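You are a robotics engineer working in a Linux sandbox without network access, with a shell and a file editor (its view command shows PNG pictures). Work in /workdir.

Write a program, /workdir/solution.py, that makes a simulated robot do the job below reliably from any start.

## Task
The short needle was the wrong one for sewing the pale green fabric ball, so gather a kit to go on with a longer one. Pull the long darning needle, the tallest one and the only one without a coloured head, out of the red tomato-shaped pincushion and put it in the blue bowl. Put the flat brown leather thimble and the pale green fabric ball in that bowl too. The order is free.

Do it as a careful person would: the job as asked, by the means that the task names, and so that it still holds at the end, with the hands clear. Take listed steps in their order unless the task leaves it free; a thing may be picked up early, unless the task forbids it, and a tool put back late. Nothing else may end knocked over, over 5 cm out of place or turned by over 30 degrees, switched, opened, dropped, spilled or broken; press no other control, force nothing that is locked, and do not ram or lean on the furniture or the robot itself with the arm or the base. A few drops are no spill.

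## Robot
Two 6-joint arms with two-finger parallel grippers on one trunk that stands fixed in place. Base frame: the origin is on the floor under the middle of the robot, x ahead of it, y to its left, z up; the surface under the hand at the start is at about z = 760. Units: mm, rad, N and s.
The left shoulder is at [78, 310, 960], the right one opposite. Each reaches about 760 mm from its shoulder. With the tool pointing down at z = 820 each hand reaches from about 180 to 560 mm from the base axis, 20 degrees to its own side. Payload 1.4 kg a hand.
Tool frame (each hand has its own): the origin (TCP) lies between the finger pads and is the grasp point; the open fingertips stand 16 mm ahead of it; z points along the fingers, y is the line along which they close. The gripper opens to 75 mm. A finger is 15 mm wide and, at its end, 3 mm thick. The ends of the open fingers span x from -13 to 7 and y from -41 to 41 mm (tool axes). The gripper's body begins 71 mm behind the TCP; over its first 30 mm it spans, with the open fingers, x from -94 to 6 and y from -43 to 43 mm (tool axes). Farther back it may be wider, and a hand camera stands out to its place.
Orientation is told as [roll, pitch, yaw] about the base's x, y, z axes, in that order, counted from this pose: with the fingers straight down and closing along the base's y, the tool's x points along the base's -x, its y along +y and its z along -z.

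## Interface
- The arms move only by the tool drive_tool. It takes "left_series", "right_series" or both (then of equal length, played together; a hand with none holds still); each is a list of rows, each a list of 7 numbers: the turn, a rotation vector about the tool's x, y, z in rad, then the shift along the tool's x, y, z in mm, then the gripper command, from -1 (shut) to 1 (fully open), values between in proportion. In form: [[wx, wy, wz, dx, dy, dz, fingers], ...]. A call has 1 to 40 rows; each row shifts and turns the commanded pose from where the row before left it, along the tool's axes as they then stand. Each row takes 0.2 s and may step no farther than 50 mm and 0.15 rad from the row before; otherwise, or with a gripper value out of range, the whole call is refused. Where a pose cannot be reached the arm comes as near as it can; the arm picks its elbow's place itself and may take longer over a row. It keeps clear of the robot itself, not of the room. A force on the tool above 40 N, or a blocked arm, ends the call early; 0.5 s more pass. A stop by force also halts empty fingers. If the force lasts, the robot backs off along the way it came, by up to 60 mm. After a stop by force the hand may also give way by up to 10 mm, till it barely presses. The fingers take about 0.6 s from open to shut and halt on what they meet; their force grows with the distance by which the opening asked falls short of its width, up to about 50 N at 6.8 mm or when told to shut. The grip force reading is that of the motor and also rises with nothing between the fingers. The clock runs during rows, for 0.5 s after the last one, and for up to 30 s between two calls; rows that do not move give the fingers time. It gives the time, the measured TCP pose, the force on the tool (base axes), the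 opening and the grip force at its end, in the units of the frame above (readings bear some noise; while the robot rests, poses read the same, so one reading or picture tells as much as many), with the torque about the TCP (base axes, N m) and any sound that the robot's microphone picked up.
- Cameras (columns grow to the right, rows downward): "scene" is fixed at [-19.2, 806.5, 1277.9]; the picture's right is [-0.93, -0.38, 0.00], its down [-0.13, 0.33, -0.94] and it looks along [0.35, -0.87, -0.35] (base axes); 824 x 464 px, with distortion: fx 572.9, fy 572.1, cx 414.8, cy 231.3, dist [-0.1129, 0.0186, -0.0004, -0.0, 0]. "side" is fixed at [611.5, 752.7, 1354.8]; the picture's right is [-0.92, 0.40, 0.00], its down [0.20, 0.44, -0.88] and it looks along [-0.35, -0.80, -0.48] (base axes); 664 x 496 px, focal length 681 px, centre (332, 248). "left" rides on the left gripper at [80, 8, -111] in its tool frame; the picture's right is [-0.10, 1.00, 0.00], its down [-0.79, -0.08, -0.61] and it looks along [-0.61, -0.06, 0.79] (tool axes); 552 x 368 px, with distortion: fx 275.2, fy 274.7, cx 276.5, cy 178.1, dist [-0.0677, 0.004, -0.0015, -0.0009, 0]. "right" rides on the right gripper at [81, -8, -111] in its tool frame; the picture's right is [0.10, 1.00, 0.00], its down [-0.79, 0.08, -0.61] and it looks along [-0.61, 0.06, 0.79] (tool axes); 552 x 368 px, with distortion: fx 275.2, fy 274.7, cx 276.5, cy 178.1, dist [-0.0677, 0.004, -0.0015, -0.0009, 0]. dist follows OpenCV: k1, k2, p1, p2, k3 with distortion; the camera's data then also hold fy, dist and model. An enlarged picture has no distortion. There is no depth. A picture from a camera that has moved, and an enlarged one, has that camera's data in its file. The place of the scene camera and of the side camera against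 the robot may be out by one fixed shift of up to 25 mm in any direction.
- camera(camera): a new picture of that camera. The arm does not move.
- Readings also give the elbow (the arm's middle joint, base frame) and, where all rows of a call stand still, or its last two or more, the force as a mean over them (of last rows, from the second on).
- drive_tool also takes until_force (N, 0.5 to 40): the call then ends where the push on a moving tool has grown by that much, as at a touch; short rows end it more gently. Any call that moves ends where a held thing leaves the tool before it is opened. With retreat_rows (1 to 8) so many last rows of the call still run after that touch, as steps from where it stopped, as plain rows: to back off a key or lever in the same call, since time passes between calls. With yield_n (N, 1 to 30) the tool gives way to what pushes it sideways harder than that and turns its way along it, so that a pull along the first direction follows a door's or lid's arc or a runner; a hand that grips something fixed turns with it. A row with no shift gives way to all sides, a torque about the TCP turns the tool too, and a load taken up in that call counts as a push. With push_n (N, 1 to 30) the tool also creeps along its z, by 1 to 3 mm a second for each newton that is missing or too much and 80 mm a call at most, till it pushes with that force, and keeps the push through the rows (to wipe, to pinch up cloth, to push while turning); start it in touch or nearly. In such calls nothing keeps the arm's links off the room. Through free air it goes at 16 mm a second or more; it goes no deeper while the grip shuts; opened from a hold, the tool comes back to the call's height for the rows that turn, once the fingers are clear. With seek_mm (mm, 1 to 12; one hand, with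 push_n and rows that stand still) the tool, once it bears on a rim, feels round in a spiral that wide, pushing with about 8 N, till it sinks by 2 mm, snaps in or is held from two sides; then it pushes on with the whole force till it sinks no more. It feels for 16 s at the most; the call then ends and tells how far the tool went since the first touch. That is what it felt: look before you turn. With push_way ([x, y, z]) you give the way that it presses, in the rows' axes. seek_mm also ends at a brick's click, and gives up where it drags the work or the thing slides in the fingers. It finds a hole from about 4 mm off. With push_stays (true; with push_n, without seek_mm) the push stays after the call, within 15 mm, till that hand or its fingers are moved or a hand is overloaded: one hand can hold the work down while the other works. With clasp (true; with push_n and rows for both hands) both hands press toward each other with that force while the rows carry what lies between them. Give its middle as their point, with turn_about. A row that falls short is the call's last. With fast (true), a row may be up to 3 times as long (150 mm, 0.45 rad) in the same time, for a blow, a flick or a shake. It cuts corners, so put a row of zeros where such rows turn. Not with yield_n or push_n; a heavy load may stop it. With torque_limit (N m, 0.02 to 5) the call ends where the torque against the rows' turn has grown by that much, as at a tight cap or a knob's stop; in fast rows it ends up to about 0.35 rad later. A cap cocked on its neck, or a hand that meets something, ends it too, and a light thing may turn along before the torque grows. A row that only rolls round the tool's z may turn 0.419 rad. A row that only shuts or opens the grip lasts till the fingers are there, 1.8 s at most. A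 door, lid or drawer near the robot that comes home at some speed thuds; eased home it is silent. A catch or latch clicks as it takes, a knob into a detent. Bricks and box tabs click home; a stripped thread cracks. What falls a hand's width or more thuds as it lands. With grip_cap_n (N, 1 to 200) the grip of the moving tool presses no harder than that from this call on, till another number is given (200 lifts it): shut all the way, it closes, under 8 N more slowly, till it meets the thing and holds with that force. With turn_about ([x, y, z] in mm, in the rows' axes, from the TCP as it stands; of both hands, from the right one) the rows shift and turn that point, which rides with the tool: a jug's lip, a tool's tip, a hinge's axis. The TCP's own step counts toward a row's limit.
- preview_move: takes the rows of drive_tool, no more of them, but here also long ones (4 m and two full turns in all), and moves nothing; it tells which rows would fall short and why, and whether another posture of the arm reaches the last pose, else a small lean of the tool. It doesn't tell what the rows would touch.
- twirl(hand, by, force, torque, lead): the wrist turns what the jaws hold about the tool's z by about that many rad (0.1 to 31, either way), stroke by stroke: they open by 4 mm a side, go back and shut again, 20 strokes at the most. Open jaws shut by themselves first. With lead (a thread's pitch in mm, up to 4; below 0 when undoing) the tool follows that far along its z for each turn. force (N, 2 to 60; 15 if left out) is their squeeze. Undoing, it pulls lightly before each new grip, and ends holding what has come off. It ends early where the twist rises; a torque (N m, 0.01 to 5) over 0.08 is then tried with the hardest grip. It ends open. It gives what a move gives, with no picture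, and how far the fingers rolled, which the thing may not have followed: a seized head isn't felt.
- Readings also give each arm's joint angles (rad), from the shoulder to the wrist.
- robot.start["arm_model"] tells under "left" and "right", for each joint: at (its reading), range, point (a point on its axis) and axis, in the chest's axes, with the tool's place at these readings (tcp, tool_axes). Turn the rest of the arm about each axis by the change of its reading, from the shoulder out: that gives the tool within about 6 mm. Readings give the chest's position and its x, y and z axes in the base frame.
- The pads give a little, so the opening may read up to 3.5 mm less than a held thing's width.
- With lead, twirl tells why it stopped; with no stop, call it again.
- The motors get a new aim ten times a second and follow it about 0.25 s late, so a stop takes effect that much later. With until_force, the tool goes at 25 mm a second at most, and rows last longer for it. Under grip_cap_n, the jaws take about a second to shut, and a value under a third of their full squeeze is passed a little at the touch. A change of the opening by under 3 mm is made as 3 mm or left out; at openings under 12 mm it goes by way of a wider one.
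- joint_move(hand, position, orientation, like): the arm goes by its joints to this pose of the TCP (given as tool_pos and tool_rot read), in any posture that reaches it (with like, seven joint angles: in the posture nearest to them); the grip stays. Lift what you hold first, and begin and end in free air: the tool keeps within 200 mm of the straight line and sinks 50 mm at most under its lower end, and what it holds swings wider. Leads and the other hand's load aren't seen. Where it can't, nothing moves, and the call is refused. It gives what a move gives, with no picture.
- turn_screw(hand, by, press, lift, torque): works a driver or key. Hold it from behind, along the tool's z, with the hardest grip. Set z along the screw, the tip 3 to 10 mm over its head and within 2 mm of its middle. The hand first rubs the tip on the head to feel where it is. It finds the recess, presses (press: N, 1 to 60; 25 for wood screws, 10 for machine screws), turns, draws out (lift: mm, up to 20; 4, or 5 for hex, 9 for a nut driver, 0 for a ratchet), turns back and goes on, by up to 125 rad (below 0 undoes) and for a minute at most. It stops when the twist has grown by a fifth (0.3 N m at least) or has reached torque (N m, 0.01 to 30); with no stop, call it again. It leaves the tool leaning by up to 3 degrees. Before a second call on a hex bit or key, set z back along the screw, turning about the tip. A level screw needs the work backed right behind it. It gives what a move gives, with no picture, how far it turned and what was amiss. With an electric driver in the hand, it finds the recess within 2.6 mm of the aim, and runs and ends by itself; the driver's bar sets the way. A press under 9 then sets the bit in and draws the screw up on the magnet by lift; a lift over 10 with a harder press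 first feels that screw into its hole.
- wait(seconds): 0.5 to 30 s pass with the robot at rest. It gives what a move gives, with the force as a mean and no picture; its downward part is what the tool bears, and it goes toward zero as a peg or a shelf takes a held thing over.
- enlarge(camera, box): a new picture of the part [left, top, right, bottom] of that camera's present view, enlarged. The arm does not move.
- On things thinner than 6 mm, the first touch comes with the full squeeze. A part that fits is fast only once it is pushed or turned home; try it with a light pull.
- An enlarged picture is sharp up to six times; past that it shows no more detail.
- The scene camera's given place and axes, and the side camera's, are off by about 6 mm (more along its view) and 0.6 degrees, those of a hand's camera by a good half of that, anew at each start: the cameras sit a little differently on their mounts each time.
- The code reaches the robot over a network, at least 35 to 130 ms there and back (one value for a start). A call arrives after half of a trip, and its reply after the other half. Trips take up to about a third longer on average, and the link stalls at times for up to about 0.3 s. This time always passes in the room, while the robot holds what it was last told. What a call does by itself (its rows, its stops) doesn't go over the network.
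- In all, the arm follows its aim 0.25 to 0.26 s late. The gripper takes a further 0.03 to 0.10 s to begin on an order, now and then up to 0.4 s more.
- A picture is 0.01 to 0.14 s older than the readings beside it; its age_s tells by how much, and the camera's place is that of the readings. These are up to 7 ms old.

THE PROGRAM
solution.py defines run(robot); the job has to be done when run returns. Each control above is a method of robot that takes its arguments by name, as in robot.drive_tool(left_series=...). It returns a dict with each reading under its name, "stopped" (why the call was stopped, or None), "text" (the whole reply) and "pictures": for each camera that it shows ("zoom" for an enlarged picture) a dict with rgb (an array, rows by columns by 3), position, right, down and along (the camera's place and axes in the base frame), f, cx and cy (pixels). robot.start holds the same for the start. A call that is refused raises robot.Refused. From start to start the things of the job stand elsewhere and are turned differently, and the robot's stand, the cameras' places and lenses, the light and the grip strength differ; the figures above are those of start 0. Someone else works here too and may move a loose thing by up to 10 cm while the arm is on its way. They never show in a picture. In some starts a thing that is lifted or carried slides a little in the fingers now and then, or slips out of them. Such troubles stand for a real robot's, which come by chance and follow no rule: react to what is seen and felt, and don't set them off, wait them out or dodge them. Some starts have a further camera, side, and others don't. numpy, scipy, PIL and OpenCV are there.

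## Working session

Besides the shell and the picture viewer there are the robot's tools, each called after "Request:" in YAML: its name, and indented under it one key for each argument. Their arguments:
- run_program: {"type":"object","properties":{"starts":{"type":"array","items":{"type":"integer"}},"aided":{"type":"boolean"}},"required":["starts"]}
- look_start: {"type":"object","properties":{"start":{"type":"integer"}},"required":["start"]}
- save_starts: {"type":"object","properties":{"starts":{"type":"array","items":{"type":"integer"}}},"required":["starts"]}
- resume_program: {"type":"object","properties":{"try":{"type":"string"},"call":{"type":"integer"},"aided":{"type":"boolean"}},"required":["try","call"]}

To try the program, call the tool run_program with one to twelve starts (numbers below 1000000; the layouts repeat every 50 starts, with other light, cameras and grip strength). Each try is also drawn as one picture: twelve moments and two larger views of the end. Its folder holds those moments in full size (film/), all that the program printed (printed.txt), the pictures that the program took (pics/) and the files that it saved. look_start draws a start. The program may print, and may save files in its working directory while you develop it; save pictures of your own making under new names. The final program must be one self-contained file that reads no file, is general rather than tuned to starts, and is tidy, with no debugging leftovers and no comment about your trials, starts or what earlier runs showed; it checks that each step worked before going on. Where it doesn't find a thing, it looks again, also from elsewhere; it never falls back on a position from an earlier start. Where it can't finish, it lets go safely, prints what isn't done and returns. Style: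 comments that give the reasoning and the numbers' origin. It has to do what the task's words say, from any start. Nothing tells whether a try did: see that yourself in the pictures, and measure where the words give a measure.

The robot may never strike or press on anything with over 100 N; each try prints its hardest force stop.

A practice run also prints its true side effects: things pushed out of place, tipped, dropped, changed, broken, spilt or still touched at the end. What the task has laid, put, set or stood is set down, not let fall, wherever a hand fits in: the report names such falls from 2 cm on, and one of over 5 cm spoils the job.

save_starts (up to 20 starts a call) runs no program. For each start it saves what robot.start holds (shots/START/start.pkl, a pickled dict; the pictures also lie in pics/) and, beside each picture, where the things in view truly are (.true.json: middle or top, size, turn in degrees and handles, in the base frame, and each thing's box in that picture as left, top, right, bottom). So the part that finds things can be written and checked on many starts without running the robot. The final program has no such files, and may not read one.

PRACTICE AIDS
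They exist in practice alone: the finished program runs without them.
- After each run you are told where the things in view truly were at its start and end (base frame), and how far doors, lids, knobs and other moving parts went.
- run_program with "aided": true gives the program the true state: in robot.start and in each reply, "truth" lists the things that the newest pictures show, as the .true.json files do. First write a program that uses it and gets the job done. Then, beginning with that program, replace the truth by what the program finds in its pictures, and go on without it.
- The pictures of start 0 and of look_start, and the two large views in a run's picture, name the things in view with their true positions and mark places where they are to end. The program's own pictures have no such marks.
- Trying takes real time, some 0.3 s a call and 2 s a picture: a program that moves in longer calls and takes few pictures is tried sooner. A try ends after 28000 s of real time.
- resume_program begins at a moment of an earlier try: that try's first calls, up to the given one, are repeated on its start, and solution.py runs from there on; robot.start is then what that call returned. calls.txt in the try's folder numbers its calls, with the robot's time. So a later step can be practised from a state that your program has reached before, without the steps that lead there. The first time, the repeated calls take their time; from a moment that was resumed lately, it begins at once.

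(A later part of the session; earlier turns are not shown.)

```bash
cd /workdir && cat src/b_view.py src/c_find.py
```

```text
# ------------------------------------------------------------------------------ pictures

class View:
    """A hand camera's picture, with the arm's best knowledge of where the camera was."""

    def __init__(self, picture, arm):
        self.rgb = np.ascontiguousarray(picture["rgb"])
        f = picture["f"]
        self.matrix = np.array([[f, 0, picture["cx"]],
                                [0, picture.get("fy", f), picture["cy"]], [0, 0, 1]])
        self.distortion = np.array(picture.get("dist", np.zeros(5)), float)
        self.tcp, self.tool, self.opening = arm.p, arm.R, arm.width
        self.eye = arm.p + arm.R @ arm.camera_place
        self.axes = arm.R @ arm.camera_axes

    def shift(self, rotation, offset):
        """Correct the hand's pose by a turn about the TCP and an offset."""
        self.eye = self.tcp + rotation @ (self.eye - self.tcp) + offset
        self.tcp = self.tcp + offset
        self.axes, self.tool = rotation @ self.axes, rotation @ self.tool

    def pixels(self, points):
        points = np.asarray(points, float)
        local = (points - self.eye) @ self.axes
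        x, y = np.moveaxis(local[..., :2] / np.maximum(local[..., 2:], 1.0), -1, 0)
        k1, k2, p1, p2, _ = self.distortion
        r2 = np.minimum(x * x + y * y, 3.0)     # the lens model holds only in the picture
        gain = 1 + k1 * r2 + k2 * r2 * r2
        bent = np.stack([x * gain + 2 * p1 * x * y + p2 * (r2 + 2 * x * x),
                         y * gain + 2 * p2 * x * y + p1 * (r2 + 2 * y * y)], axis=-1)
        return bent * self.matrix.diagonal()[:2] + self.matrix[:2, 2]

    def rays(self, pixels):
        pixels = np.asarray(pixels, float).reshape(-1, 1, 2)
        flat = cv2.undistortPoints(pixels, self.matrix, self.distortion)[:, 0]
        return unit(np.column_stack([flat, np.ones(len(flat))])) @ self.axes.T

    def on_plane(self, pixels, z):
        """Where the pixels' rays meet the level z; rays that never do end far away."""
        rays = self.rays(pixels)
        return self.eye + rays * ((z - self.eye[2]) / np.minimum(rays[:, 2:], -1e-3))

    def scale(self, point):
        """Pixels per mm at a point."""
        return self.matrix[0, 0] / max((point - self.eye) @ self.axes[:, 2], 1.0)

    def free(self, margin=1.5):
        """Mask of the pixels that the hand itself doesn't cover."""
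        mask = np.ones(self.rgb.shape[:2], np.uint8)
        body = np.array(list(product((8, -94), (-70, 70), (-56, -95))))
        for part in (finger_points(self.opening, 1, (0, 25)), finger_points(self.opening, -1, (0, 25)),
                     finger_points(self.opening, 1, (25, 75)), finger_points(self.opening, -1, (25, 75)),
                     body):
            outline = cv2.convexHull(self.pixels(self.tcp + part @ self.tool.T).astype(np.int32))
            cv2.fillConvexPoly(mask, outline, 0)
            cv2.polylines(mask, [outline], True, 0, int(2 * margin * self.scale(self.tcp)) + 1)
        return mask

    def log_colours(self):
        """Logarithms of red, green and blue: their differences don't depend on brightness."""
        return cv2.split(np.log(cv2.GaussianBlur(self.rgb.astype(np.float32), (0, 0), 0.8) + 6))


def sample(image, pixels):
    return map_coordinates(image, [pixels[..., 1], pixels[..., 0]], order=1, cval=0.0)


def edge_steps(image, corners, shifts):
    """Outside less inside along a line of corners (turning right), for each shift of the line."""
    lengths = np.r_[0, np.linalg.norm(np.diff(corners, axis=0), axis=1).cumsum()]
    line = np.column_stack([np.interp(np.linspace(0, lengths[-1], 61), lengths, c) for c in corners.T])
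    middles, outward = (line[1:] + line[:-1]) / 2, 1.2 * unit(np.diff(line, axis=0))[:, ::-1] * [1, -1]
    return sample(image, middles + outward + shifts[:, None]) - sample(image, middles - outward + shifts[:, None])


def find_camera_offset(views):
    """How far the camera sits from its assumed place (tool axes), from the open fingertips.

    The outline of each fingertip is slid over the pictures till it has dark inside and
    bright outside; the camera is then put where it would see the tips there.
    """
    view = views[0]
    brightness = [np.log(v.rgb.max(axis=2) + 10.0) for v in views]
    shifts = np.mgrid[-18:18:0.5, -18:18:0.5].reshape(2, -1).T
    tips, seen = [], []
    for side in (-1, 1):
        # The open tips' inner faces are 38 from the middle (41 outside, 3 thick).
        corners = np.array([(-TIP_X - 24 * FLARE, 38, TIP_Z - 24), (-TIP_X, 38, TIP_Z),
                            (TIP_X, 38, TIP_Z), (TIP_X, 41, TIP_Z), (TIP_X, 44.5, TIP_Z - 24)])
        corners = view.tcp + (corners * [1, side, 1]) @ view.tool.T
        outline = view.pixels(corners)
        contrast = sum(edge_steps(image, outline[::side], shifts).clip(-0.2, 0.6).mean(axis=1)
                       for image in brightness)
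        tips.append(corners[2])
        seen.append(outline[2] + shifts[contrast.argmax()])
    fit = least_squares(lambda d: (view.pixels(tips - view.tool @ d) - seen).ravel(), np.zeros(3))
    # The mount is off by a few mm; more than that, or tips that disagree, is a false match.
    return fit.x if np.abs(fit.fun).max() < 1.5 and np.linalg.norm(fit.x) < 14 else None


def matched_rays(views):
    """Features seen in two views: the views' numbers and the two rays, for all pairs."""
    sift = cv2.SIFT_create(2000, contrastThreshold=0.015)
    features = []
    for view in views:
        grey = cv2.createCLAHE(2.0, (4, 4)).apply(cv2.cvtColor(view.rgb, cv2.COLOR_RGB2GRAY))
        spots, looks = sift.detectAndCompute(grey, view.free(margin=4))
        features.append((view.rays([s.pt for s in spots]), np.sqrt(looks / looks.sum(axis=1, keepdims=True)))
                        if len(spots) > 10 else None)
    rows = [np.empty((0, 8))]
    for a, b in combinations([i for i, f in enumerate(features) if f], 2):
        pairs = cv2.BFMatcher().knnMatch(features[a][1], features[b][1], k=2)
        rows += [np.r_[a, b, features[a][0][m.queryIdx], features[b][0][m.trainIdx]]
                 for m, runner_up in pairs if m.distance < 0.8 * runner_up.distance]
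    rows = np.vstack(rows)
    return rows[:, 0].astype(int), rows[:, 1].astype(int), rows[:, 2:5], rows[:, 5:]


def adjust_views(views, doubt_degrees, doubt_height):
    """Move the views till matched rays meet, and meet on the cloth where they are near it.

    The readings' error is nearly the same in neighbouring poses: one common turn and height
    offset, and per view only the joints' play (about 0.25 degrees and 1 mm). Returns the
    common part, or None, with the views untouched, where too few features agree.
    """
    a, b, ray_a, ray_b = matched_rays(views)
    tcps = np.array([v.tcp for v in views])
    arms = np.array([v.eye - v.tcp for v in views])
    spread = np.r_[[np.radians(doubt_degrees)] * 3, doubt_height,
                   ([np.radians(0.25)] * 3 + [1.0] * 3) * len(views)]

    def corrections(x):
        own = x[4:].reshape(-1, 6)
        return turn(own[:, :3]) @ turn(x[:3]), own[:, 3:] + x[3] * UP

    def misses(x):
        """Per match: how far the rays pass each other (pixels), and where (mm over the cloth)."""
        rotations, offsets = corrections(x)
        eyes = tcps + offsets + np.einsum("nij,nj->ni", rotations, arms)
        u = np.einsum("nij,nj->ni", rotations[a], ray_a)
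        v = np.einsum("nij,nj->ni", rotations[b], ray_b)
        base, normal = eyes[b] - eyes[a], np.cross(u, v)
        along = (np.cross(base, v) * normal).sum(1) / np.maximum((normal ** 2).sum(1), 1e-9)
        gap = (unit(np.cross(base, u)) * v).sum(1) * views[0].matrix[0, 0]
        return gap, eyes[a, 2] + along * u[:, 2] - CLOTH

    def refine(x, gap_scale, height_scale):
        """One Gauss-Newton step, with weights that ignore what is far beyond the scales."""
        residual = np.concatenate(misses(x))
        jacobian = np.column_stack([(np.concatenate(misses(x + step)) - residual) / step.sum()
                                    for step in np.diag(spread * 1e-3)])
        scales = np.repeat([gap_scale, height_scale], len(a))
        weights = 1 / (scales * (1 + (residual / scales) ** 2)) ** 2
        return x - np.linalg.solve(jacobian.T * weights @ jacobian + np.diag(spread ** -2),
                                   jacobian.T @ (weights * residual) + x / spread ** 2)

    if len(a) < 40:
        return None
    x = np.zeros(len(spread))
    for gap_scale in (20, 10, 5, 3, 2, 1, 1):
        x = refine(x, gap_scale, 1e9)
    gap, height = misses(x)
    levels = np.arange(-25.0, 26.0)
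    x[3] -= levels[(np.abs(height[np.abs(gap) < 1.5] - levels[:, None]) < 5).sum(1).argmax()]
    for height_scale in (8, 6, 4, 3, 3, 3):
        x = refine(x, 0.7, height_scale)
    gap, height = misses(x)
    agree = (np.abs(gap) < 1) & (np.abs(height) < 4)
    if min(np.sum(agree & ((a == i) | (b == i))) for i in range(len(views))) < 15 \
            or np.linalg.norm(x[:3]) > np.radians(10):
        return None
    for view, rotation, offset in zip(views, *corrections(x)):
        view.shift(rotation, offset)
    return turn(x[:3]), x[3]


# ------------------------------------------------------------------------------ finding things

class Sighting:
    """Where a thing was seen: its middle, how clearly, and the way it lies if it is long."""

    def __init__(self, place, score, heading=0.0, whole=True, size=0.0):
        self.place, self.score, self.heading, self.whole, self.size = place, score, heading, whole, size


def distinct(sightings, merit):
    """The best sighting of each place, the best of all first."""
    best = []
    for sighting in sorted(sightings, key=merit, reverse=True):
        if sighting.score > 0.08 and all(apart(sighting.place, other.place) > 30 for other in best):
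            best.append(sighting)
    return best


class Patch:
    """A region of a picture that stands out in some colour measure."""

    def __init__(self, view, contour, measure, free):
        self.view = view
        self.fill = cv2.contourArea(contour) / cv2.contourArea(cv2.convexHull(contour))
        self.outline = contour[:, 0].astype(float)
        along = np.roll(self.outline, -3, axis=0) - np.roll(self.outline, 3, axis=0)
        outward = unit(along[:, ::-1] * [1, -1] + 1e-9) * np.sign(cv2.contourArea(contour, True))
        self.inner, self.outer = self.outline - 2 * outward, self.outline + 2.5 * outward
        self.true_edge = sample(free, self.outer) > 0.9     # not cut by hand or picture's edge
        self.step = sample(measure, self.inner) - sample(measure, self.outer)
        spokes = self.outline - self.outline.mean(axis=0)
        self.body = self.outline - np.array([0.2, 0.5, 0.8])[:, None, None] * spokes
        ring = self.outline + np.array([0.5, 1.0])[:, None, None] * spokes
        self.ring = ring[sample(free, ring) > 0.9]

    def inside(self, image):
        return np.median(sample(image, self.body))

    def plain_ground(self, hue):
        """1 where most of the surroundings have one hue, as the table has; less on patchwork."""
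        around = sample(hue, self.ring) if len(self.ring) else np.zeros(1)
        return 0.35 + 0.65 * likeness(np.median(np.abs(around - np.median(around))), 0, 0.05)

    def sharpness(self):
        """The step in the measure that most of the outline shows."""
        return np.mean(np.minimum(self.step[self.true_edge], 1.5 * np.median(self.step[self.true_edge])))

    def as_round(self, z):
        """Middle on the level z and the two half widths, were this a round thing."""
        rays = self.view.rays(cv2.convexHull(self.outline.astype(np.float32))[:, 0])
        facing = Rotation.align_vectors([UP], [unit(rays.mean(axis=0))])[0]
        local = facing.apply(rays)
        moments = cv2.moments((1000 * local[:, :2] / local[:, 2:]).astype(np.float32))
        ray = facing.inv().apply([moments["m10"], moments["m01"], 1000 * moments["m00"]])
        offset = ray * (z - self.view.eye[2]) / min(ray[2], -1e-3)
        half_widths = 2e-3 * np.sqrt(np.linalg.eigvalsh(second_moments(moments)))
        return self.view.eye + offset, half_widths * np.linalg.norm(offset)


def second_moments(moments):
    return np.array([[moments["mu20"], moments["mu11"]], [moments["mu11"], moments["mu02"]]]) / moments["m00"]


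def in_work_area(place):
    return all(low < value < high for value, (low, high) in zip(place, WORK_AREA))


def patches(view, measure, levels, z, radius):
    """Regions of about that radius at height z, cut from the measure at each level in turn.

    No one threshold suits all lights, so all are tried and the shapes decide.
    """
    free = view.free()
    for level in levels:
        mask = cv2.morphologyEx((measure > level) * free, cv2.MORPH_OPEN, np.ones((3, 3)))
        for contour in cv2.findContours(mask, cv2.RETR_LIST, cv2.CHAIN_APPROX_NONE)[0]:
            area = cv2.contourArea(contour, True)       # holes come with the other sign
            if area > -40:
                continue
            place = view.on_plane(contour[:, 0].mean(axis=0), z)[0]
            if in_work_area(place) and 0.35 < np.sqrt(-area / np.pi) / view.scale(place) / radius < 1.9:
                patch = Patch(view, contour, measure, free.astype(np.float32))
                if patch.true_edge.mean() > 0.3:
                    yield patch


def likeness(value, wanted, tolerance):
    return np.exp(-0.5 * ((value - wanted) / tolerance) ** 2)


def find_ball(view, ground=TABLE):
    """Round, of the ball's size, and greener than both the wood and the bowl."""
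    red, green, blue = view.log_colours()
    measure = np.minimum(green - red + 0.1, green - blue + 0.02)
    measure = cv2.morphologyEx(measure, cv2.MORPH_CLOSE, np.ones((3, 3)))   # over its white threads
    for patch in patches(view, measure, np.arange(-0.12, 0.3, 0.03), ground + BALL_RADIUS, BALL_RADIUS):
        if patch.inside(green - blue) < 0.1 or patch.inside(green - red) < -0.05:
            continue
        place, (narrow, wide) = patch.as_round(ground + BALL_RADIUS)
        score = (likeness(narrow, BALL_RADIUS - 0.7, 2.5) * likeness(wide, BALL_RADIUS + 0.5, 2.5)
                 * likeness(patch.fill, 0.97, 0.12) * min(patch.sharpness() / 0.12, 1.2)
                 * patch.plain_ground(red - green))
        yield Sighting(place, score, whole=patch.true_edge.mean() > 0.9)


def find_cushion(view, ground=TABLE):
    """Round, of the pincushion's size, and of a deeper red than anything on the quilt."""
    red, green, _ = view.log_colours()
    z = ground + CUSHION_HEIGHT / 2
    measure = cv2.morphologyEx(red - green, cv2.MORPH_CLOSE, np.ones((5, 5)))    # over its seams
    for patch in patches(view, measure, np.arange(0.6, 1.4, 0.1), z, CUSHION_RADIUS):
        place, (narrow, wide) = patch.as_round(z)
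        score = (likeness(narrow, CUSHION_RADIUS - 4, 5) * likeness(wide, CUSHION_RADIUS + 1, 5)
                 * likeness(patch.fill, 1, 0.2) * min(patch.sharpness() / 0.5, 1.2))
        yield Sighting(place, score, whole=patch.true_edge.mean() > 0.9)


def thimble_shape(place, heading):
    """Points on the thimble: a sleeve, oval at its mouth and sewn flat at its other end."""
    angles = np.arange(12) * np.pi / 6
    mouth = np.column_stack([np.full(12, -1.0), np.cos(angles), np.sin(angles)])
    seam = [(1, side, top) for side in (-0.85, 0.85) for top in (-0.2, 0.2)]
    points = np.vstack([mouth, seam]) * [THIMBLE_LENGTH, THIMBLE_WIDTH, THIMBLE_HEIGHT] / 2
    return place + points @ turn(np.radians(heading) * UP).T


def fit_thimble(view, brightness, place, heading):
    """Slide and turn the thimble's silhouette onto sharp edges; a shadow's edges are soft."""
    shifts = np.mgrid[-8:8.1:0.7, -8:8.1:0.7].reshape(2, -1).T * view.scale(place)
    fits = []
    for tried in heading + np.add.outer((0, 180), np.arange(-24, 25, 6)).ravel():
        outline = cv2.convexHull(view.pixels(thimble_shape(place, tried)).astype(np.float32))[:, 0]
        edges = np.tanh(edge_steps(brightness, np.vstack([outline, outline[0]]), shifts) / 0.2).mean(axis=1)
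        fits.append((edges.max(), tried, *shifts[edges.argmax()]))
    edges, heading, *shift = max(fits)
    return edges, view.on_plane(view.pixels(place) + shift, place[2])[0], heading


def find_thimble(view, ground=TABLE):
    """A sharp-edged brown oblong of the thimble's size; it has least blue against the wood."""
    red, green, blue = view.log_colours()
    z = ground + THIMBLE_HEIGHT / 2
    measure = -blue - 3 * np.maximum(blue - green, 0)     # the quilt's dark hem is purplish
    rough = []
    for patch in patches(view, measure, -np.arange(2.4, 4.9, 0.1), z, 18):
        if patch.inside(red - blue) < 0.2 or not 0.05 < patch.inside(red - green) < 0.55:
            continue
        moments = cv2.moments(view.on_plane(patch.outline, z)[:, :2].astype(np.float32))
        place = np.array([moments["m10"] / moments["m00"], moments["m01"] / moments["m00"], z])
        variances, directions = np.linalg.eigh(second_moments(moments))
        width, length = np.sqrt(12 * variances)         # sides of the like rectangle
        # Its shadow and, seen aslant, its thickness add some mm to the outline.
        score = (likeness(length, THIMBLE_LENGTH + 2, 11) * likeness(width, THIMBLE_WIDTH, 7)
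                 * likeness(patch.fill, 0.97, 0.25) * min(patch.sharpness() / 0.4, 1)
                 * patch.plain_ground(red - green))
        rough.append(Sighting(place, score, bearing(directions[:, 1]), patch.true_edge.mean() > 0.9))
    for guess in distinct(rough, lambda sighting: sighting.score)[:4]:
        edges, place, heading = fit_thimble(view, blue, guess.place, guess.heading)
        body = view.pixels(np.vstack([place + f * (thimble_shape(place, heading) - place) for f in (0.3, 0.6)]))
        brown = np.mean((np.abs(sample(red - green, body) - 0.3) < 0.2) & (sample(green - blue, body) > 0.1))
        yield Sighting(place, guess.score ** 0.5 * max(edges, 0) ** 1.5 * brown ** 4, heading, guess.whole)


def fit_rim(view, images, guess):
    """The circle near a guess along which the images fall off outward: its share of sharp edge, middle and radius."""
    spokes, radii = compass(np.arange(0, 360, 6)), np.arange(44, 78, 0.5) 
    profiles = view.pixels(guess + radii[:, None, None] * spokes)
    shown = sample(view.free().astype(np.float32), profiles) > 0.9
    values = np.array([sample(image, profiles) for image in images])
    # The step is taken over 2 mm, and is clear from 15 % on.
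    steps = np.tanh((np.roll(values, 2, axis=1) - np.roll(values, -2, axis=1)).max(axis=0) / 0.15) * shown
    circles = np.mgrid[-5:5.1, -5:5.1, BOWL_RADIUS - 6:BOWL_RADIUS + 6.1].reshape(3, -1).T
    on_circle = np.searchsorted(radii, circles[:, 2:] + circles[:, :2] @ spokes[:, :2].T), np.arange(len(spokes))
    edges = steps[on_circle].sum(axis=1)
    best = edges.argmax()
    return edges[best], shown[on_circle][best].sum(), guess + [*circles[best, :2], 0], circles[best, 2]


def find_bowl(view, ground=TABLE):
    """A sharp circle of the rim's size with blue inside; gives the rim's middle.

    The rim is bluer than wood, and lighter than the quilt's blue and its own outer wall.
    """
    red, green, blue = view.log_colours()
    free = view.free().astype(np.float32)
    # A map of the rim's level in cells of 2 mm, and on it the look of a bowl round each cell.
    cells = np.stack(np.meshgrid(*(np.arange(low - 70, high + 70, 2.0) for low, high in WORK_AREA),
                                 ground + BOWL_DEPTH, indexing="ij"), axis=-1)[:, :, 0]
    pixels = view.pixels(cells)
    shown = (sample(free, pixels) > 0.9).astype(np.float32)
    offsets = np.mgrid[-70:71:2.0, -70:71:2.0]
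    distance = np.hypot(*offsets) + 1e-9
    disc, ring = (distance < BOWL_RADIUS - 6) * 1.0, likeness(distance, BOWL_RADIUS, 3)

    def mean_over(kernel, image):
        """Mean over the part in view; less than a third in view counts as a third."""
        return cv2.filter2D(image * shown, -1, kernel) / np.maximum(cv2.filter2D(shown, -1, np.abs(kernel)), np.abs(kernel).sum() / 3)

    blues = mean_over(disc, sample(np.float32((blue - red > 0.05) & (green - red > 0)), pixels))
    inward = 0
    for image in (blue, blue - red):
        slope = np.gradient(sample(image, pixels))
        slope = slope / (np.hypot(*slope) + 0.05) * cv2.erode(shown, np.ones((3, 3)))
        inward = inward - sum(mean_over(ring * offset / distance, part) for offset, part in zip(offsets, slope))
    looks = np.maximum(inward, 0) * blues ** 2
    peaks = np.flatnonzero((looks == cv2.dilate(looks, np.ones((15, 15)))) & (looks > 0.02))
    for peak in peaks[np.argsort(-looks.flat[peaks])[:3]]:
        edges, count, place, radius = fit_rim(view, (blue, blue - red), cells.reshape(-1, 3)[peak])
        s = Sighting(place, (edges / max(count, 30)) ** 2 * blues.flat[peak] ** 2, whole=count > 33)
        s.dbg = (looks.flat[peak], edges / max(count, 30), blues.flat[peak], count, radius)
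        yield s


def find_in_bowl(view, bowl, name):
    """The ball or the thimble among the bowl's blue, by colour alone: one may half hide the other."""
    red, green, blue = view.log_colours()
    coloured = (green - blue > 0.1) & ((red - green < 0.08) if name == "ball" else (red - green > 0.14))
    inside = np.zeros(red.shape, np.uint8)
    cv2.fillConvexPoly(inside, view.pixels(bowl + (BOWL_RADIUS - 9) * compass(np.arange(0, 360, 10))).astype(np.int32), 1)
    mask = cv2.morphologyEx(coloured * inside * view.free(), cv2.MORPH_OPEN, np.ones((3, 3)))
    z = TABLE + BOWL_SECTION[1][0] + BULK[name][1]
    area = mask.sum() / view.scale(at_height(bowl, z)) ** 2
    note("in bowl", name, area)
    if area < 200:      # mm^2, a quarter of either thing
        return None
    return Sighting(view.on_plane(np.argwhere(mask).mean(axis=0)[::-1], z)[0], 1.0)


def bowl_shows(view, bowl):
    """Whether the picture is blue where the inner wall of a bowl at this place would be."""
    red, _, blue = view.log_colours()
    wall = view.pixels(np.vstack([at_height(bowl, TABLE + height) + radius * compass(np.arange(0, 360, 10))
                                  for radius, height in zip(*BOWL_SECTION)][:-1]))
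    shown = sample(view.free().astype(np.float32), wall) > 0.9
    note("bowl shows", shown.sum(), np.mean(sample(blue - red, wall[shown]) > 0))
    return np.sum(sample(blue - red, wall[shown]) > 0) >= 0.5 * shown.sum()


FINDERS = {"ball": find_ball, "pincushion": find_cushion, "thimble": find_thimble, "bowl": find_bowl}
```

```bash
cd /workdir && cat src/d_needle.py src/f_plan.py dev/tail.py; cat dev/notes.sh dev/aim.py dev/ttruth.py
```

```text
# ------------------------------------------------------------------------------ finding the needle

class Streaks:
    """How much each pixel of a view looks like part of a needle, for each of 12 directions.

    Steel shows dark in one place and bright in the next, so all that counts is a thin
    stripe that differs in the same way from both its sides.
    """
    DIRECTIONS = 12

    def __init__(self, view, near):
        self.view = view
        colours = np.log(view.rgb.astype(np.float32) + 12)
        aside = max(2.0, 1.1 * view.scale(near))        # just clear of a needle 1 mm thick
        grid = np.mgrid[-12:13, -12:13][::-1].transpose(1, 2, 0)
        maps = []
        for angle in np.arange(self.DIRECTIONS) * np.pi / self.DIRECTIONS:
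            along, across = grid @ [np.cos(angle), np.sin(angle)], grid @ [-np.sin(angle), np.cos(angle)]
            strokes = [likeness(along, 0, aside) * likeness(across, at, 0.6) for at in (0, -aside, aside)]
            middle, one, other = (cv2.filter2D(colours, -1, s / s.sum()) for s in strokes)
            stripe = np.minimum(middle - one, middle - other).clip(0) + np.minimum(one - middle, other - middle).clip(0)
            # Saturated at a contrast of some 15 %, so that length counts rather than glare.
            maps.append(np.tanh(cv2.GaussianBlur(stripe.mean(axis=2), (0, 0), 0.8) / 0.12))
        self.maps = np.array(maps) * view.free()

    def along(self, lines):
        """The evidence at the points of straight lines, given as [..., point, xyz]."""
        pixels = self.view.pixels(lines)
        run = pixels[..., -1:, :] - pixels[..., :1, :]
        direction = np.round(np.arctan2(run[..., 1], run[..., 0]) / np.pi * self.DIRECTIONS) % self.DIRECTIONS
        where = np.broadcast_arrays(direction, pixels[..., 1], pixels[..., 0])
        return map_coordinates(self.maps, where, order=1)


def line_end(evidence):
    """Index at which a line that begins with clear evidence fades out."""
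    return np.cumsum(evidence - 0.5 * np.median(evidence[:len(evidence) // 4])).argmax()


def find_standing_needle(views, cushion):
    """Top end and upward direction of the tallest shaft in the pincushion, or None.

    The pins' heads end 17 mm over the cushion and the needle 36 mm, so a steep line that all
    views show from 10 to 30 mm over it can only be the needle.
    """
    level = cushion[2] + CUSHION_HEIGHT / 2 + 22
    streaks = [Streaks(view, at_height(cushion, level)) for view in views]
    rises = np.arange(-12.0, 9.0)

    def points(lines, rises):
        """Lines are given as x and y on the level and their two slopes."""
        flat = lines[..., None, :2] + lines[..., None, 2:] * rises[:, None]
        return np.concatenate([flat, np.broadcast_to(level + rises[:, None], flat[..., :1].shape)], axis=-1)

    def support(lines):
        each = np.array([s.along(points(lines, rises)) for s in streaks])
        halves = [each[..., :10].mean(axis=-1), each[..., 10:].mean(axis=-1)]
        return np.exp(np.log(np.concatenate(halves) + 0.02).mean(axis=0))

    # Where on the level do all views see a streak? Try every lean up to 35 degrees from there.
    spots = at_height(cushion, level) + np.pad(np.mgrid[-50:50:0.4, -50:50:0.4].T, ((0, 0), (0, 0), (0, 1)))
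    common = np.prod([sample(s.maps.max(axis=0), s.view.pixels(spots)) for s in streaks], axis=0)
    peaks = np.flatnonzero(common == cv2.dilate(common, np.ones((3, 3))))
    spots = spots.reshape(-1, 3)[peaks[np.argsort(-common.flat[peaks])[:150]], :2]
    slopes = np.mgrid[-0.7:0.71:0.05, -0.7:0.71:0.05].reshape(2, -1).T
    lines = np.concatenate(np.broadcast_arrays(spots[:, None], slopes), axis=-1).reshape(-1, 4)
    fits = [minimize(lambda line: -support(line), line, method="Nelder-Mead",
                     options={"initial_simplex": line + np.diag([0.5, 0.5, 0.04, 0.04, 0])[:, :4],
                              "xatol": 0.01, "fatol": 0.002})
            for line in lines[np.argsort(-support(lines))[:6]]]
    best = min(fits, key=lambda fit: fit.fun)
    shaft = points(best.x, np.arange(-12.0, 40.0, 0.5))
    top = shaft[line_end(np.mean([s.along(shaft) for s in streaks], axis=0))]
    if -best.fun < 0.25 or top[2] < level + 5:
        return None
    return top, unit(shaft[-1] - shaft[0])


def find_shaft(view, root, toward, sideways, play):
    """The needle near where one view should show it: its clearness, and its root and far end.

    The expected line runs from `root` to `toward`; each end may be off `sideways` by `play`.
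    """
    streaks = Streaks(view, root)
    offsets = np.mgrid[-play:play:0.25, -2:2.1:0.5].reshape(2, -1).T.cumsum(axis=1)
    ends = np.array([root, toward]) + offsets[:, :, None] * sideways
    evidence = streaks.along(np.linspace(ends[:, 0], ends[:, 1], 40, axis=1))
    support = np.sqrt(evidence[:, :20].mean(axis=1) * evidence[:, 20:].mean(axis=1))
    root, toward = ends[support.argmax()]
    shaft = root + unit(toward - root) * np.arange(0, NEEDLE_LENGTH, 0.5)[:, None]
    return support.max(), shaft[line_end(streaks.along(shaft))]


def find_lying_needle(view, middle, radius):
    """A straight streak of the needle's length, lying level with `middle` and within `radius` of it."""
    streaks = Streaks(view, middle)
    near = np.zeros(view.rgb.shape[:2], np.uint8)
    cv2.fillConvexPoly(near, view.pixels(middle + radius * compass(np.arange(0, 360, 10))).astype(np.int32), 1)
    third = view.scale(middle) * NEEDLE_LENGTH / 3
    pieces = cv2.HoughLinesP((streaks.maps.max(axis=0) > 0.4) * near, 1, np.pi / 360, int(third / 2),
                             minLineLength=third, maxLineGap=third / 5)
    if pieces is None:
        return None
    ends = view.on_plane(pieces.reshape(-1, 2), middle[2]).reshape(-1, 2, 3)
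    headings = bearing((ends[:, 1] - ends[:, 0]).T)[:, None] + np.arange(-3, 3.1, 0.5)
    ways = compass(headings.ravel())
    lines = np.repeat(ends.mean(axis=1), headings.shape[1], axis=0)[:, None] + np.arange(-70, 71)[:, None] * ways[:, None]
    # A needle ends; the mat's edge and the quilt's seams go on beyond its length.
    pattern = np.r_[np.full(12, -1 / 24), np.zeros(6), np.full(55, 1 / 55), np.zeros(6), np.full(12, -1 / 24)]
    scores = correlate1d(streaks.along(lines), pattern, axis=1, mode="constant")
    line, point = np.unravel_index(scores.argmax(), scores.shape)
    note("lying needle", scores.max(), lines[line, point], bearing(ways[line]), len(pieces))
    return Sighting(lines[line, point], scores.max(), bearing(ways[line])) if scores.max() > 0.4 else None

# ------------------------------------------------------------------------------ planning poses

def hand_points(opening):
    """Points on the outside of the fingers, the gripper's body and the camera (tool frame)."""
    body = list(product((6, -44, -94), (-43, 0, 43), (-71, -101)))
    camera = list(product((60, 105), (-30, 30), (-90, -130)))
    return np.vstack([finger_points(opening, 1), finger_points(opening, -1), body, camera])


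def relief(things, points, margin):
    """Height of the table, or of the things on it widened by `margin`, under each point."""
    heights = np.full(points.shape[:-1], TABLE)
    for name, thing in things.items():
        distance = apart(points, thing.place)
        if name == "bowl":
            radius, top = BOWL_RADIUS, TABLE + np.interp(distance + margin, *BOWL_SECTION)
        else:
            radius, top = BULK[name][0], thing.place[2] + BULK[name][1]
        heights = np.where(distance < radius + margin, np.maximum(heights, top), heights)
    return heights


def lowest_poses(things, spots, attitudes, points, margin=4.0):
    """For each attitude, the TCP over its spot at which the first of the tool's points lands."""
    placed = spots[:, None] + points @ attitudes.transpose(0, 2, 1)
    return spots + (relief(things, placed, margin) - placed[..., 2]).max(axis=1, keepdims=True) * UP


def cheapest_reachable(arm, places, attitudes, costs, hover):
    """The cheapest pose that the arm reaches both as it is and `hover` (a vector) from it.

    An arm stretched to its last 35 mm moves jerkily, which counts 8 against a pose.
    """
    best, order = (np.inf, None), np.argsort(costs)
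    for batch in np.array_split(order, len(order) // 200 + 1):
        if costs[batch[0]] >= best[0]:
            break
        just, easily = (arm.reaches(places[batch], attitudes[batch], spare)
                        & arm.reaches(places[batch] + hover, attitudes[batch], spare) for spare in (8, 35))
        totals = np.where(just, costs[batch] + 8 * ~easily, np.inf)
        if totals.min() < best[0]:
            index = batch[totals.argmin()]
            best = totals.min(), (places[index], attitudes[index])
    return best[1]


def plan_look(arm, place):
    """A pose above the things that points at a place, which then shows clear of the fingers."""
    tilts = np.arange(0, 51, 5)
    attitudes = attitude(arm.facing(place), tilts)
    fingers = attitudes[:, :, 2]
    places = place + fingers * (TRAVEL + 15 - place[2]) / fingers[:, 2:]
    return cheapest_reachable(arm, places, attitudes, 0.2 * np.abs(tilts - 10), 0.0)


def plan_pick(arm, name, thing, others):
    """The pose for taking a thing off the table, its fingertips level and clear of the others."""
    facing = arm.facing(thing.place)
    swings, tilts = np.mgrid[-110:111:5, 0:46:5].reshape(2, -1)
    skews = askew(facing + swings, thing.heading) * (name != "ball")
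    attitudes = attitude(facing + swings, tilts)
    spots = thing.place - attitudes @ GRIPS[name].hold
    hand = hand_points(GRIPS[name].opening)
    places = lowest_poses({}, spots, attitudes, hand)
    in_the_way = lowest_poses(others, spots, attitudes, hand)[:, 2] - places[:, 2]
    # Tilted by 20 degrees the wedge of a finger stands upright, which takes the least room.
    costs = np.abs(tilts - 20) + 0.15 * np.abs(swings) + 2 * skews + 10 * in_the_way
    return cheapest_reachable(arm, places, attitudes, np.where(skews < 30, costs, np.inf), CARRY * UP)


def plan_needle_grip(arm, top, up, things):
    """The pose with the needle's top flat between the pads and the fingers across it.

    The more the needle stands off from the fingers, the flatter it can be laid down later.
    """
    swings, angles = np.mgrid[-60:61:10, 20:61:5].reshape(2, -1)
    ahead = compass(arm.facing(top) + swings)
    ahead = unit(ahead - (ahead @ up)[:, None] * up)
    cos, sin = np.cos(np.radians(angles))[:, None], np.sin(np.radians(angles))[:, None]
    x, z = -sin * up - cos * ahead, -cos * up + sin * ahead
    attitudes = np.stack([x, np.cross(z, x), z], axis=-1)
    places = top - NEEDLE_OVERLAP * up - attitudes @ GRIPS["needle"].hold
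    tilts = np.degrees(np.arccos(-z[:, 2]))
    clear = lowest_poses(things, places, attitudes, hand_points(GRIPS["needle"].opening), 10)[:, 2] < places[:, 2]
    # Beyond 45 degrees of tilt the camera hangs as low as the fingertips.
    costs = np.where(clear & (tilts < 45), -angles + 0.2 * np.abs(swings) + 0.5 * tilts, np.inf)
    return cheapest_reachable(arm, places, attitudes, costs, (PULL + 10) * up)


def plan_set_down(arm, outline, middle, things):
    """The pose that brings a held outline lowest near `middle`, with room to open the fingers."""
    facing = arm.facing(middle)
    # With more roll than this, a light thing may stay lying on the lower finger.
    swings, tilts, rolls = np.mgrid[-110:111:10, -20:51:10, -16:17:8].reshape(3, -1)
    shifts = np.vstack([np.zeros(3), *(r * compass(np.arange(0, 360, 45)) for r in (8, 16))])
    attitudes = np.repeat(attitude(facing + swings, tilts, rolls), len(shifts), axis=0)
    held = outline.mean(axis=0)
    spots = middle + np.tile(shifts, (len(swings), 1)) - attitudes @ held
    places = lowest_poses(things, spots, attitudes, np.vstack([outline, hand_points(arm.width + LET_GO)]))
    turns = np.degrees(np.linalg.norm(turn_between(arm.R, attitudes), axis=1))
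    slants = np.degrees(np.arccos(np.minimum(-attitudes[:, 2, 2], 1)))
    costs = (places + attitudes @ held)[:, 2] + 0.04 * turns + 0.1 * np.maximum(slants - 25, 0)
    costs = np.where(turns < 150, costs, np.inf).reshape(-1, len(shifts))
    lowest = np.arange(len(costs)) * len(shifts) + costs.argmin(axis=1)
    return cheapest_reachable(arm, places[lowest], attitudes[lowest], costs.min(axis=1), CARRY * UP)


def outline_of(name, thing):
    """Points on the outside of a thing as it lies."""
    if name == "ball":
        return thing.place + BALL_RADIUS * unit(np.array([d for d in product((-1.0, 0, 1), repeat=3) if any(d)]))
    return thimble_shape(thing.place, thing.heading)


# ---- dev only
import pickle, time, traceback
np.set_printoptions(suppress=True, precision=1, linewidth=220)
NOTES = []
def _fmt(a):
    if isinstance(a, (float, np.floating)): return f"{a:.2f}"
    if isinstance(a, (list, tuple)): return "(" + " ".join(_fmt(x) for x in a) + ")"
    return str(a)
def note(*a): a[0] == "~" or NOTES.append(f"[{len(LOG[0].log) - 1}] " + " ".join(_fmt(x) for x in a))
LOG = []
class Logged:
    def __init__(s, robot): s._r = robot; s.start = robot.start; s.Refused = robot.Refused; s.log = [('start', {}, s.pack(robot.start))]
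    def pack(s, r):
        r = dict(r); r['pictures'] = {k: {**v, 'rgb': cv2.imencode('.png', v['rgb'])[1]} for k, v in r.get('pictures', {}).items()}; return r
    def __getattr__(s, n):
        def f(**kw):
            r = getattr(s._r, n)(**kw); s.log.append((n, kw, s.pack(r)))
            if r.get('stopped') or any('out of reach' in k for k in r): note('!!', (r.get('stopped') or '')[:75], [k for k in r if 'out of reach' in k])
            ex = [k for k in r if 'sound' in k or 'hear' in k]
            if ex: note('sound', [r[k] for k in ex])
            return r
        return f
_run, _View = run, View
VIEWS = []
class View(_View):
    def __init__(s, picture, arm):
        super().__init__(picture, arm)
        if picture is not arm.first_picture: VIEWS.append((len(LOG[0].log) - 1, {k: v for k, v in s.__dict__.items() if k != 'rgb'}))
def run(robot):
    LOG[:] = [Logged(robot)]; NOTES.clear(); VIEWS.clear()
    try: _run(LOG[0])
    except Exception:
        print(traceback.format_exc()[-700:]); raise
    finally:
        pickle.dump(LOG[0].log, open('log.pkl', 'wb')); pickle.dump(VIEWS, open('views.pkl', 'wb')); open('notes.txt', 'w').write("\n".join(NOTES) + "\n")
#!/bin/bash
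# notes.sh pattern runs...
p="$1"; shift
for r in "$@"; do echo "== $r"; grep -E "$p" /workdir/runs/$r/notes.txt | sed -E 's/stopped in row ([0-9]+) \((left|right) hand\): the force on the tool changed.*as the tool got/TOUCH\1/; s/stopped in row ([0-9]+) \((left|right) hand\): the force on the tool changed[a-z ]*/TOUCH\1/' | grep -v '!! TOUCH' | cut -c1-190; done
from rv import *
import re
for run in sorted(sum((glob.glob('runs/'+g) for g in sys.argv[1:]),[])):
    N=open(run+'/notes.txt').read(); log=pickle.load(open(run+'/log.pkl','rb')); out=[]
    for name,key in (('thimble','leather'),('ball','fabric ball')):
        m=re.search(r'\[(\d+)\] grip '+name+r' (\S+)',N)
        if not m: continue
        i=int(m.group(1)); side='left' if 'left_series' in log[i][1] else 'right'
        T=lambda j:[t for t in log[j][2].get('truth',[]) if key in t['name']]
        j=max(j for j in range(i) if log[j][0]=='camera')
        if not T(i) or not T(j): continue
        R=from_angles(log[i][2][side+'_tool_rot']); d=np.array(T(i)[0]['centre'])-T(j)[0]['centre']
        out.append('%s %s y %5.1f w %4s tilt %3s head %4.0f'%(name[0],side[0],d@R[:,1],m.group(2),T(i)[0].get('tilt'),bearing(-R[:,0])))
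    print(run[5:].ljust(12),' | '.join(out),re.findall(r'skew right \S+ (\[.*\])',N)[:1],re.findall(r'offset (.*)',N)[-1:])
import sys,pickle,numpy as np
log=pickle.load(open(f'/workdir/runs/{sys.argv[1]}/log.pkl','rb'))
for i in range(int(sys.argv[2]),min(len(log),int(sys.argv[3])+1)):
    n,k,r=log[i]; t=[t for t in r.get('truth',[]) if 'leather' in t['name']]
    if n=='drive_tool': print(i,len(k.get('right_series',[])),r.get('right_tool_pos'),r.get('right_grip_width'),r.get('right_grasp_force'),t and (t[0]['centre'],t[0]['yaw'],t[0].get('tilt'),t[0].get('foot_top_z')),(r['stopped'] or '')[:40])
```

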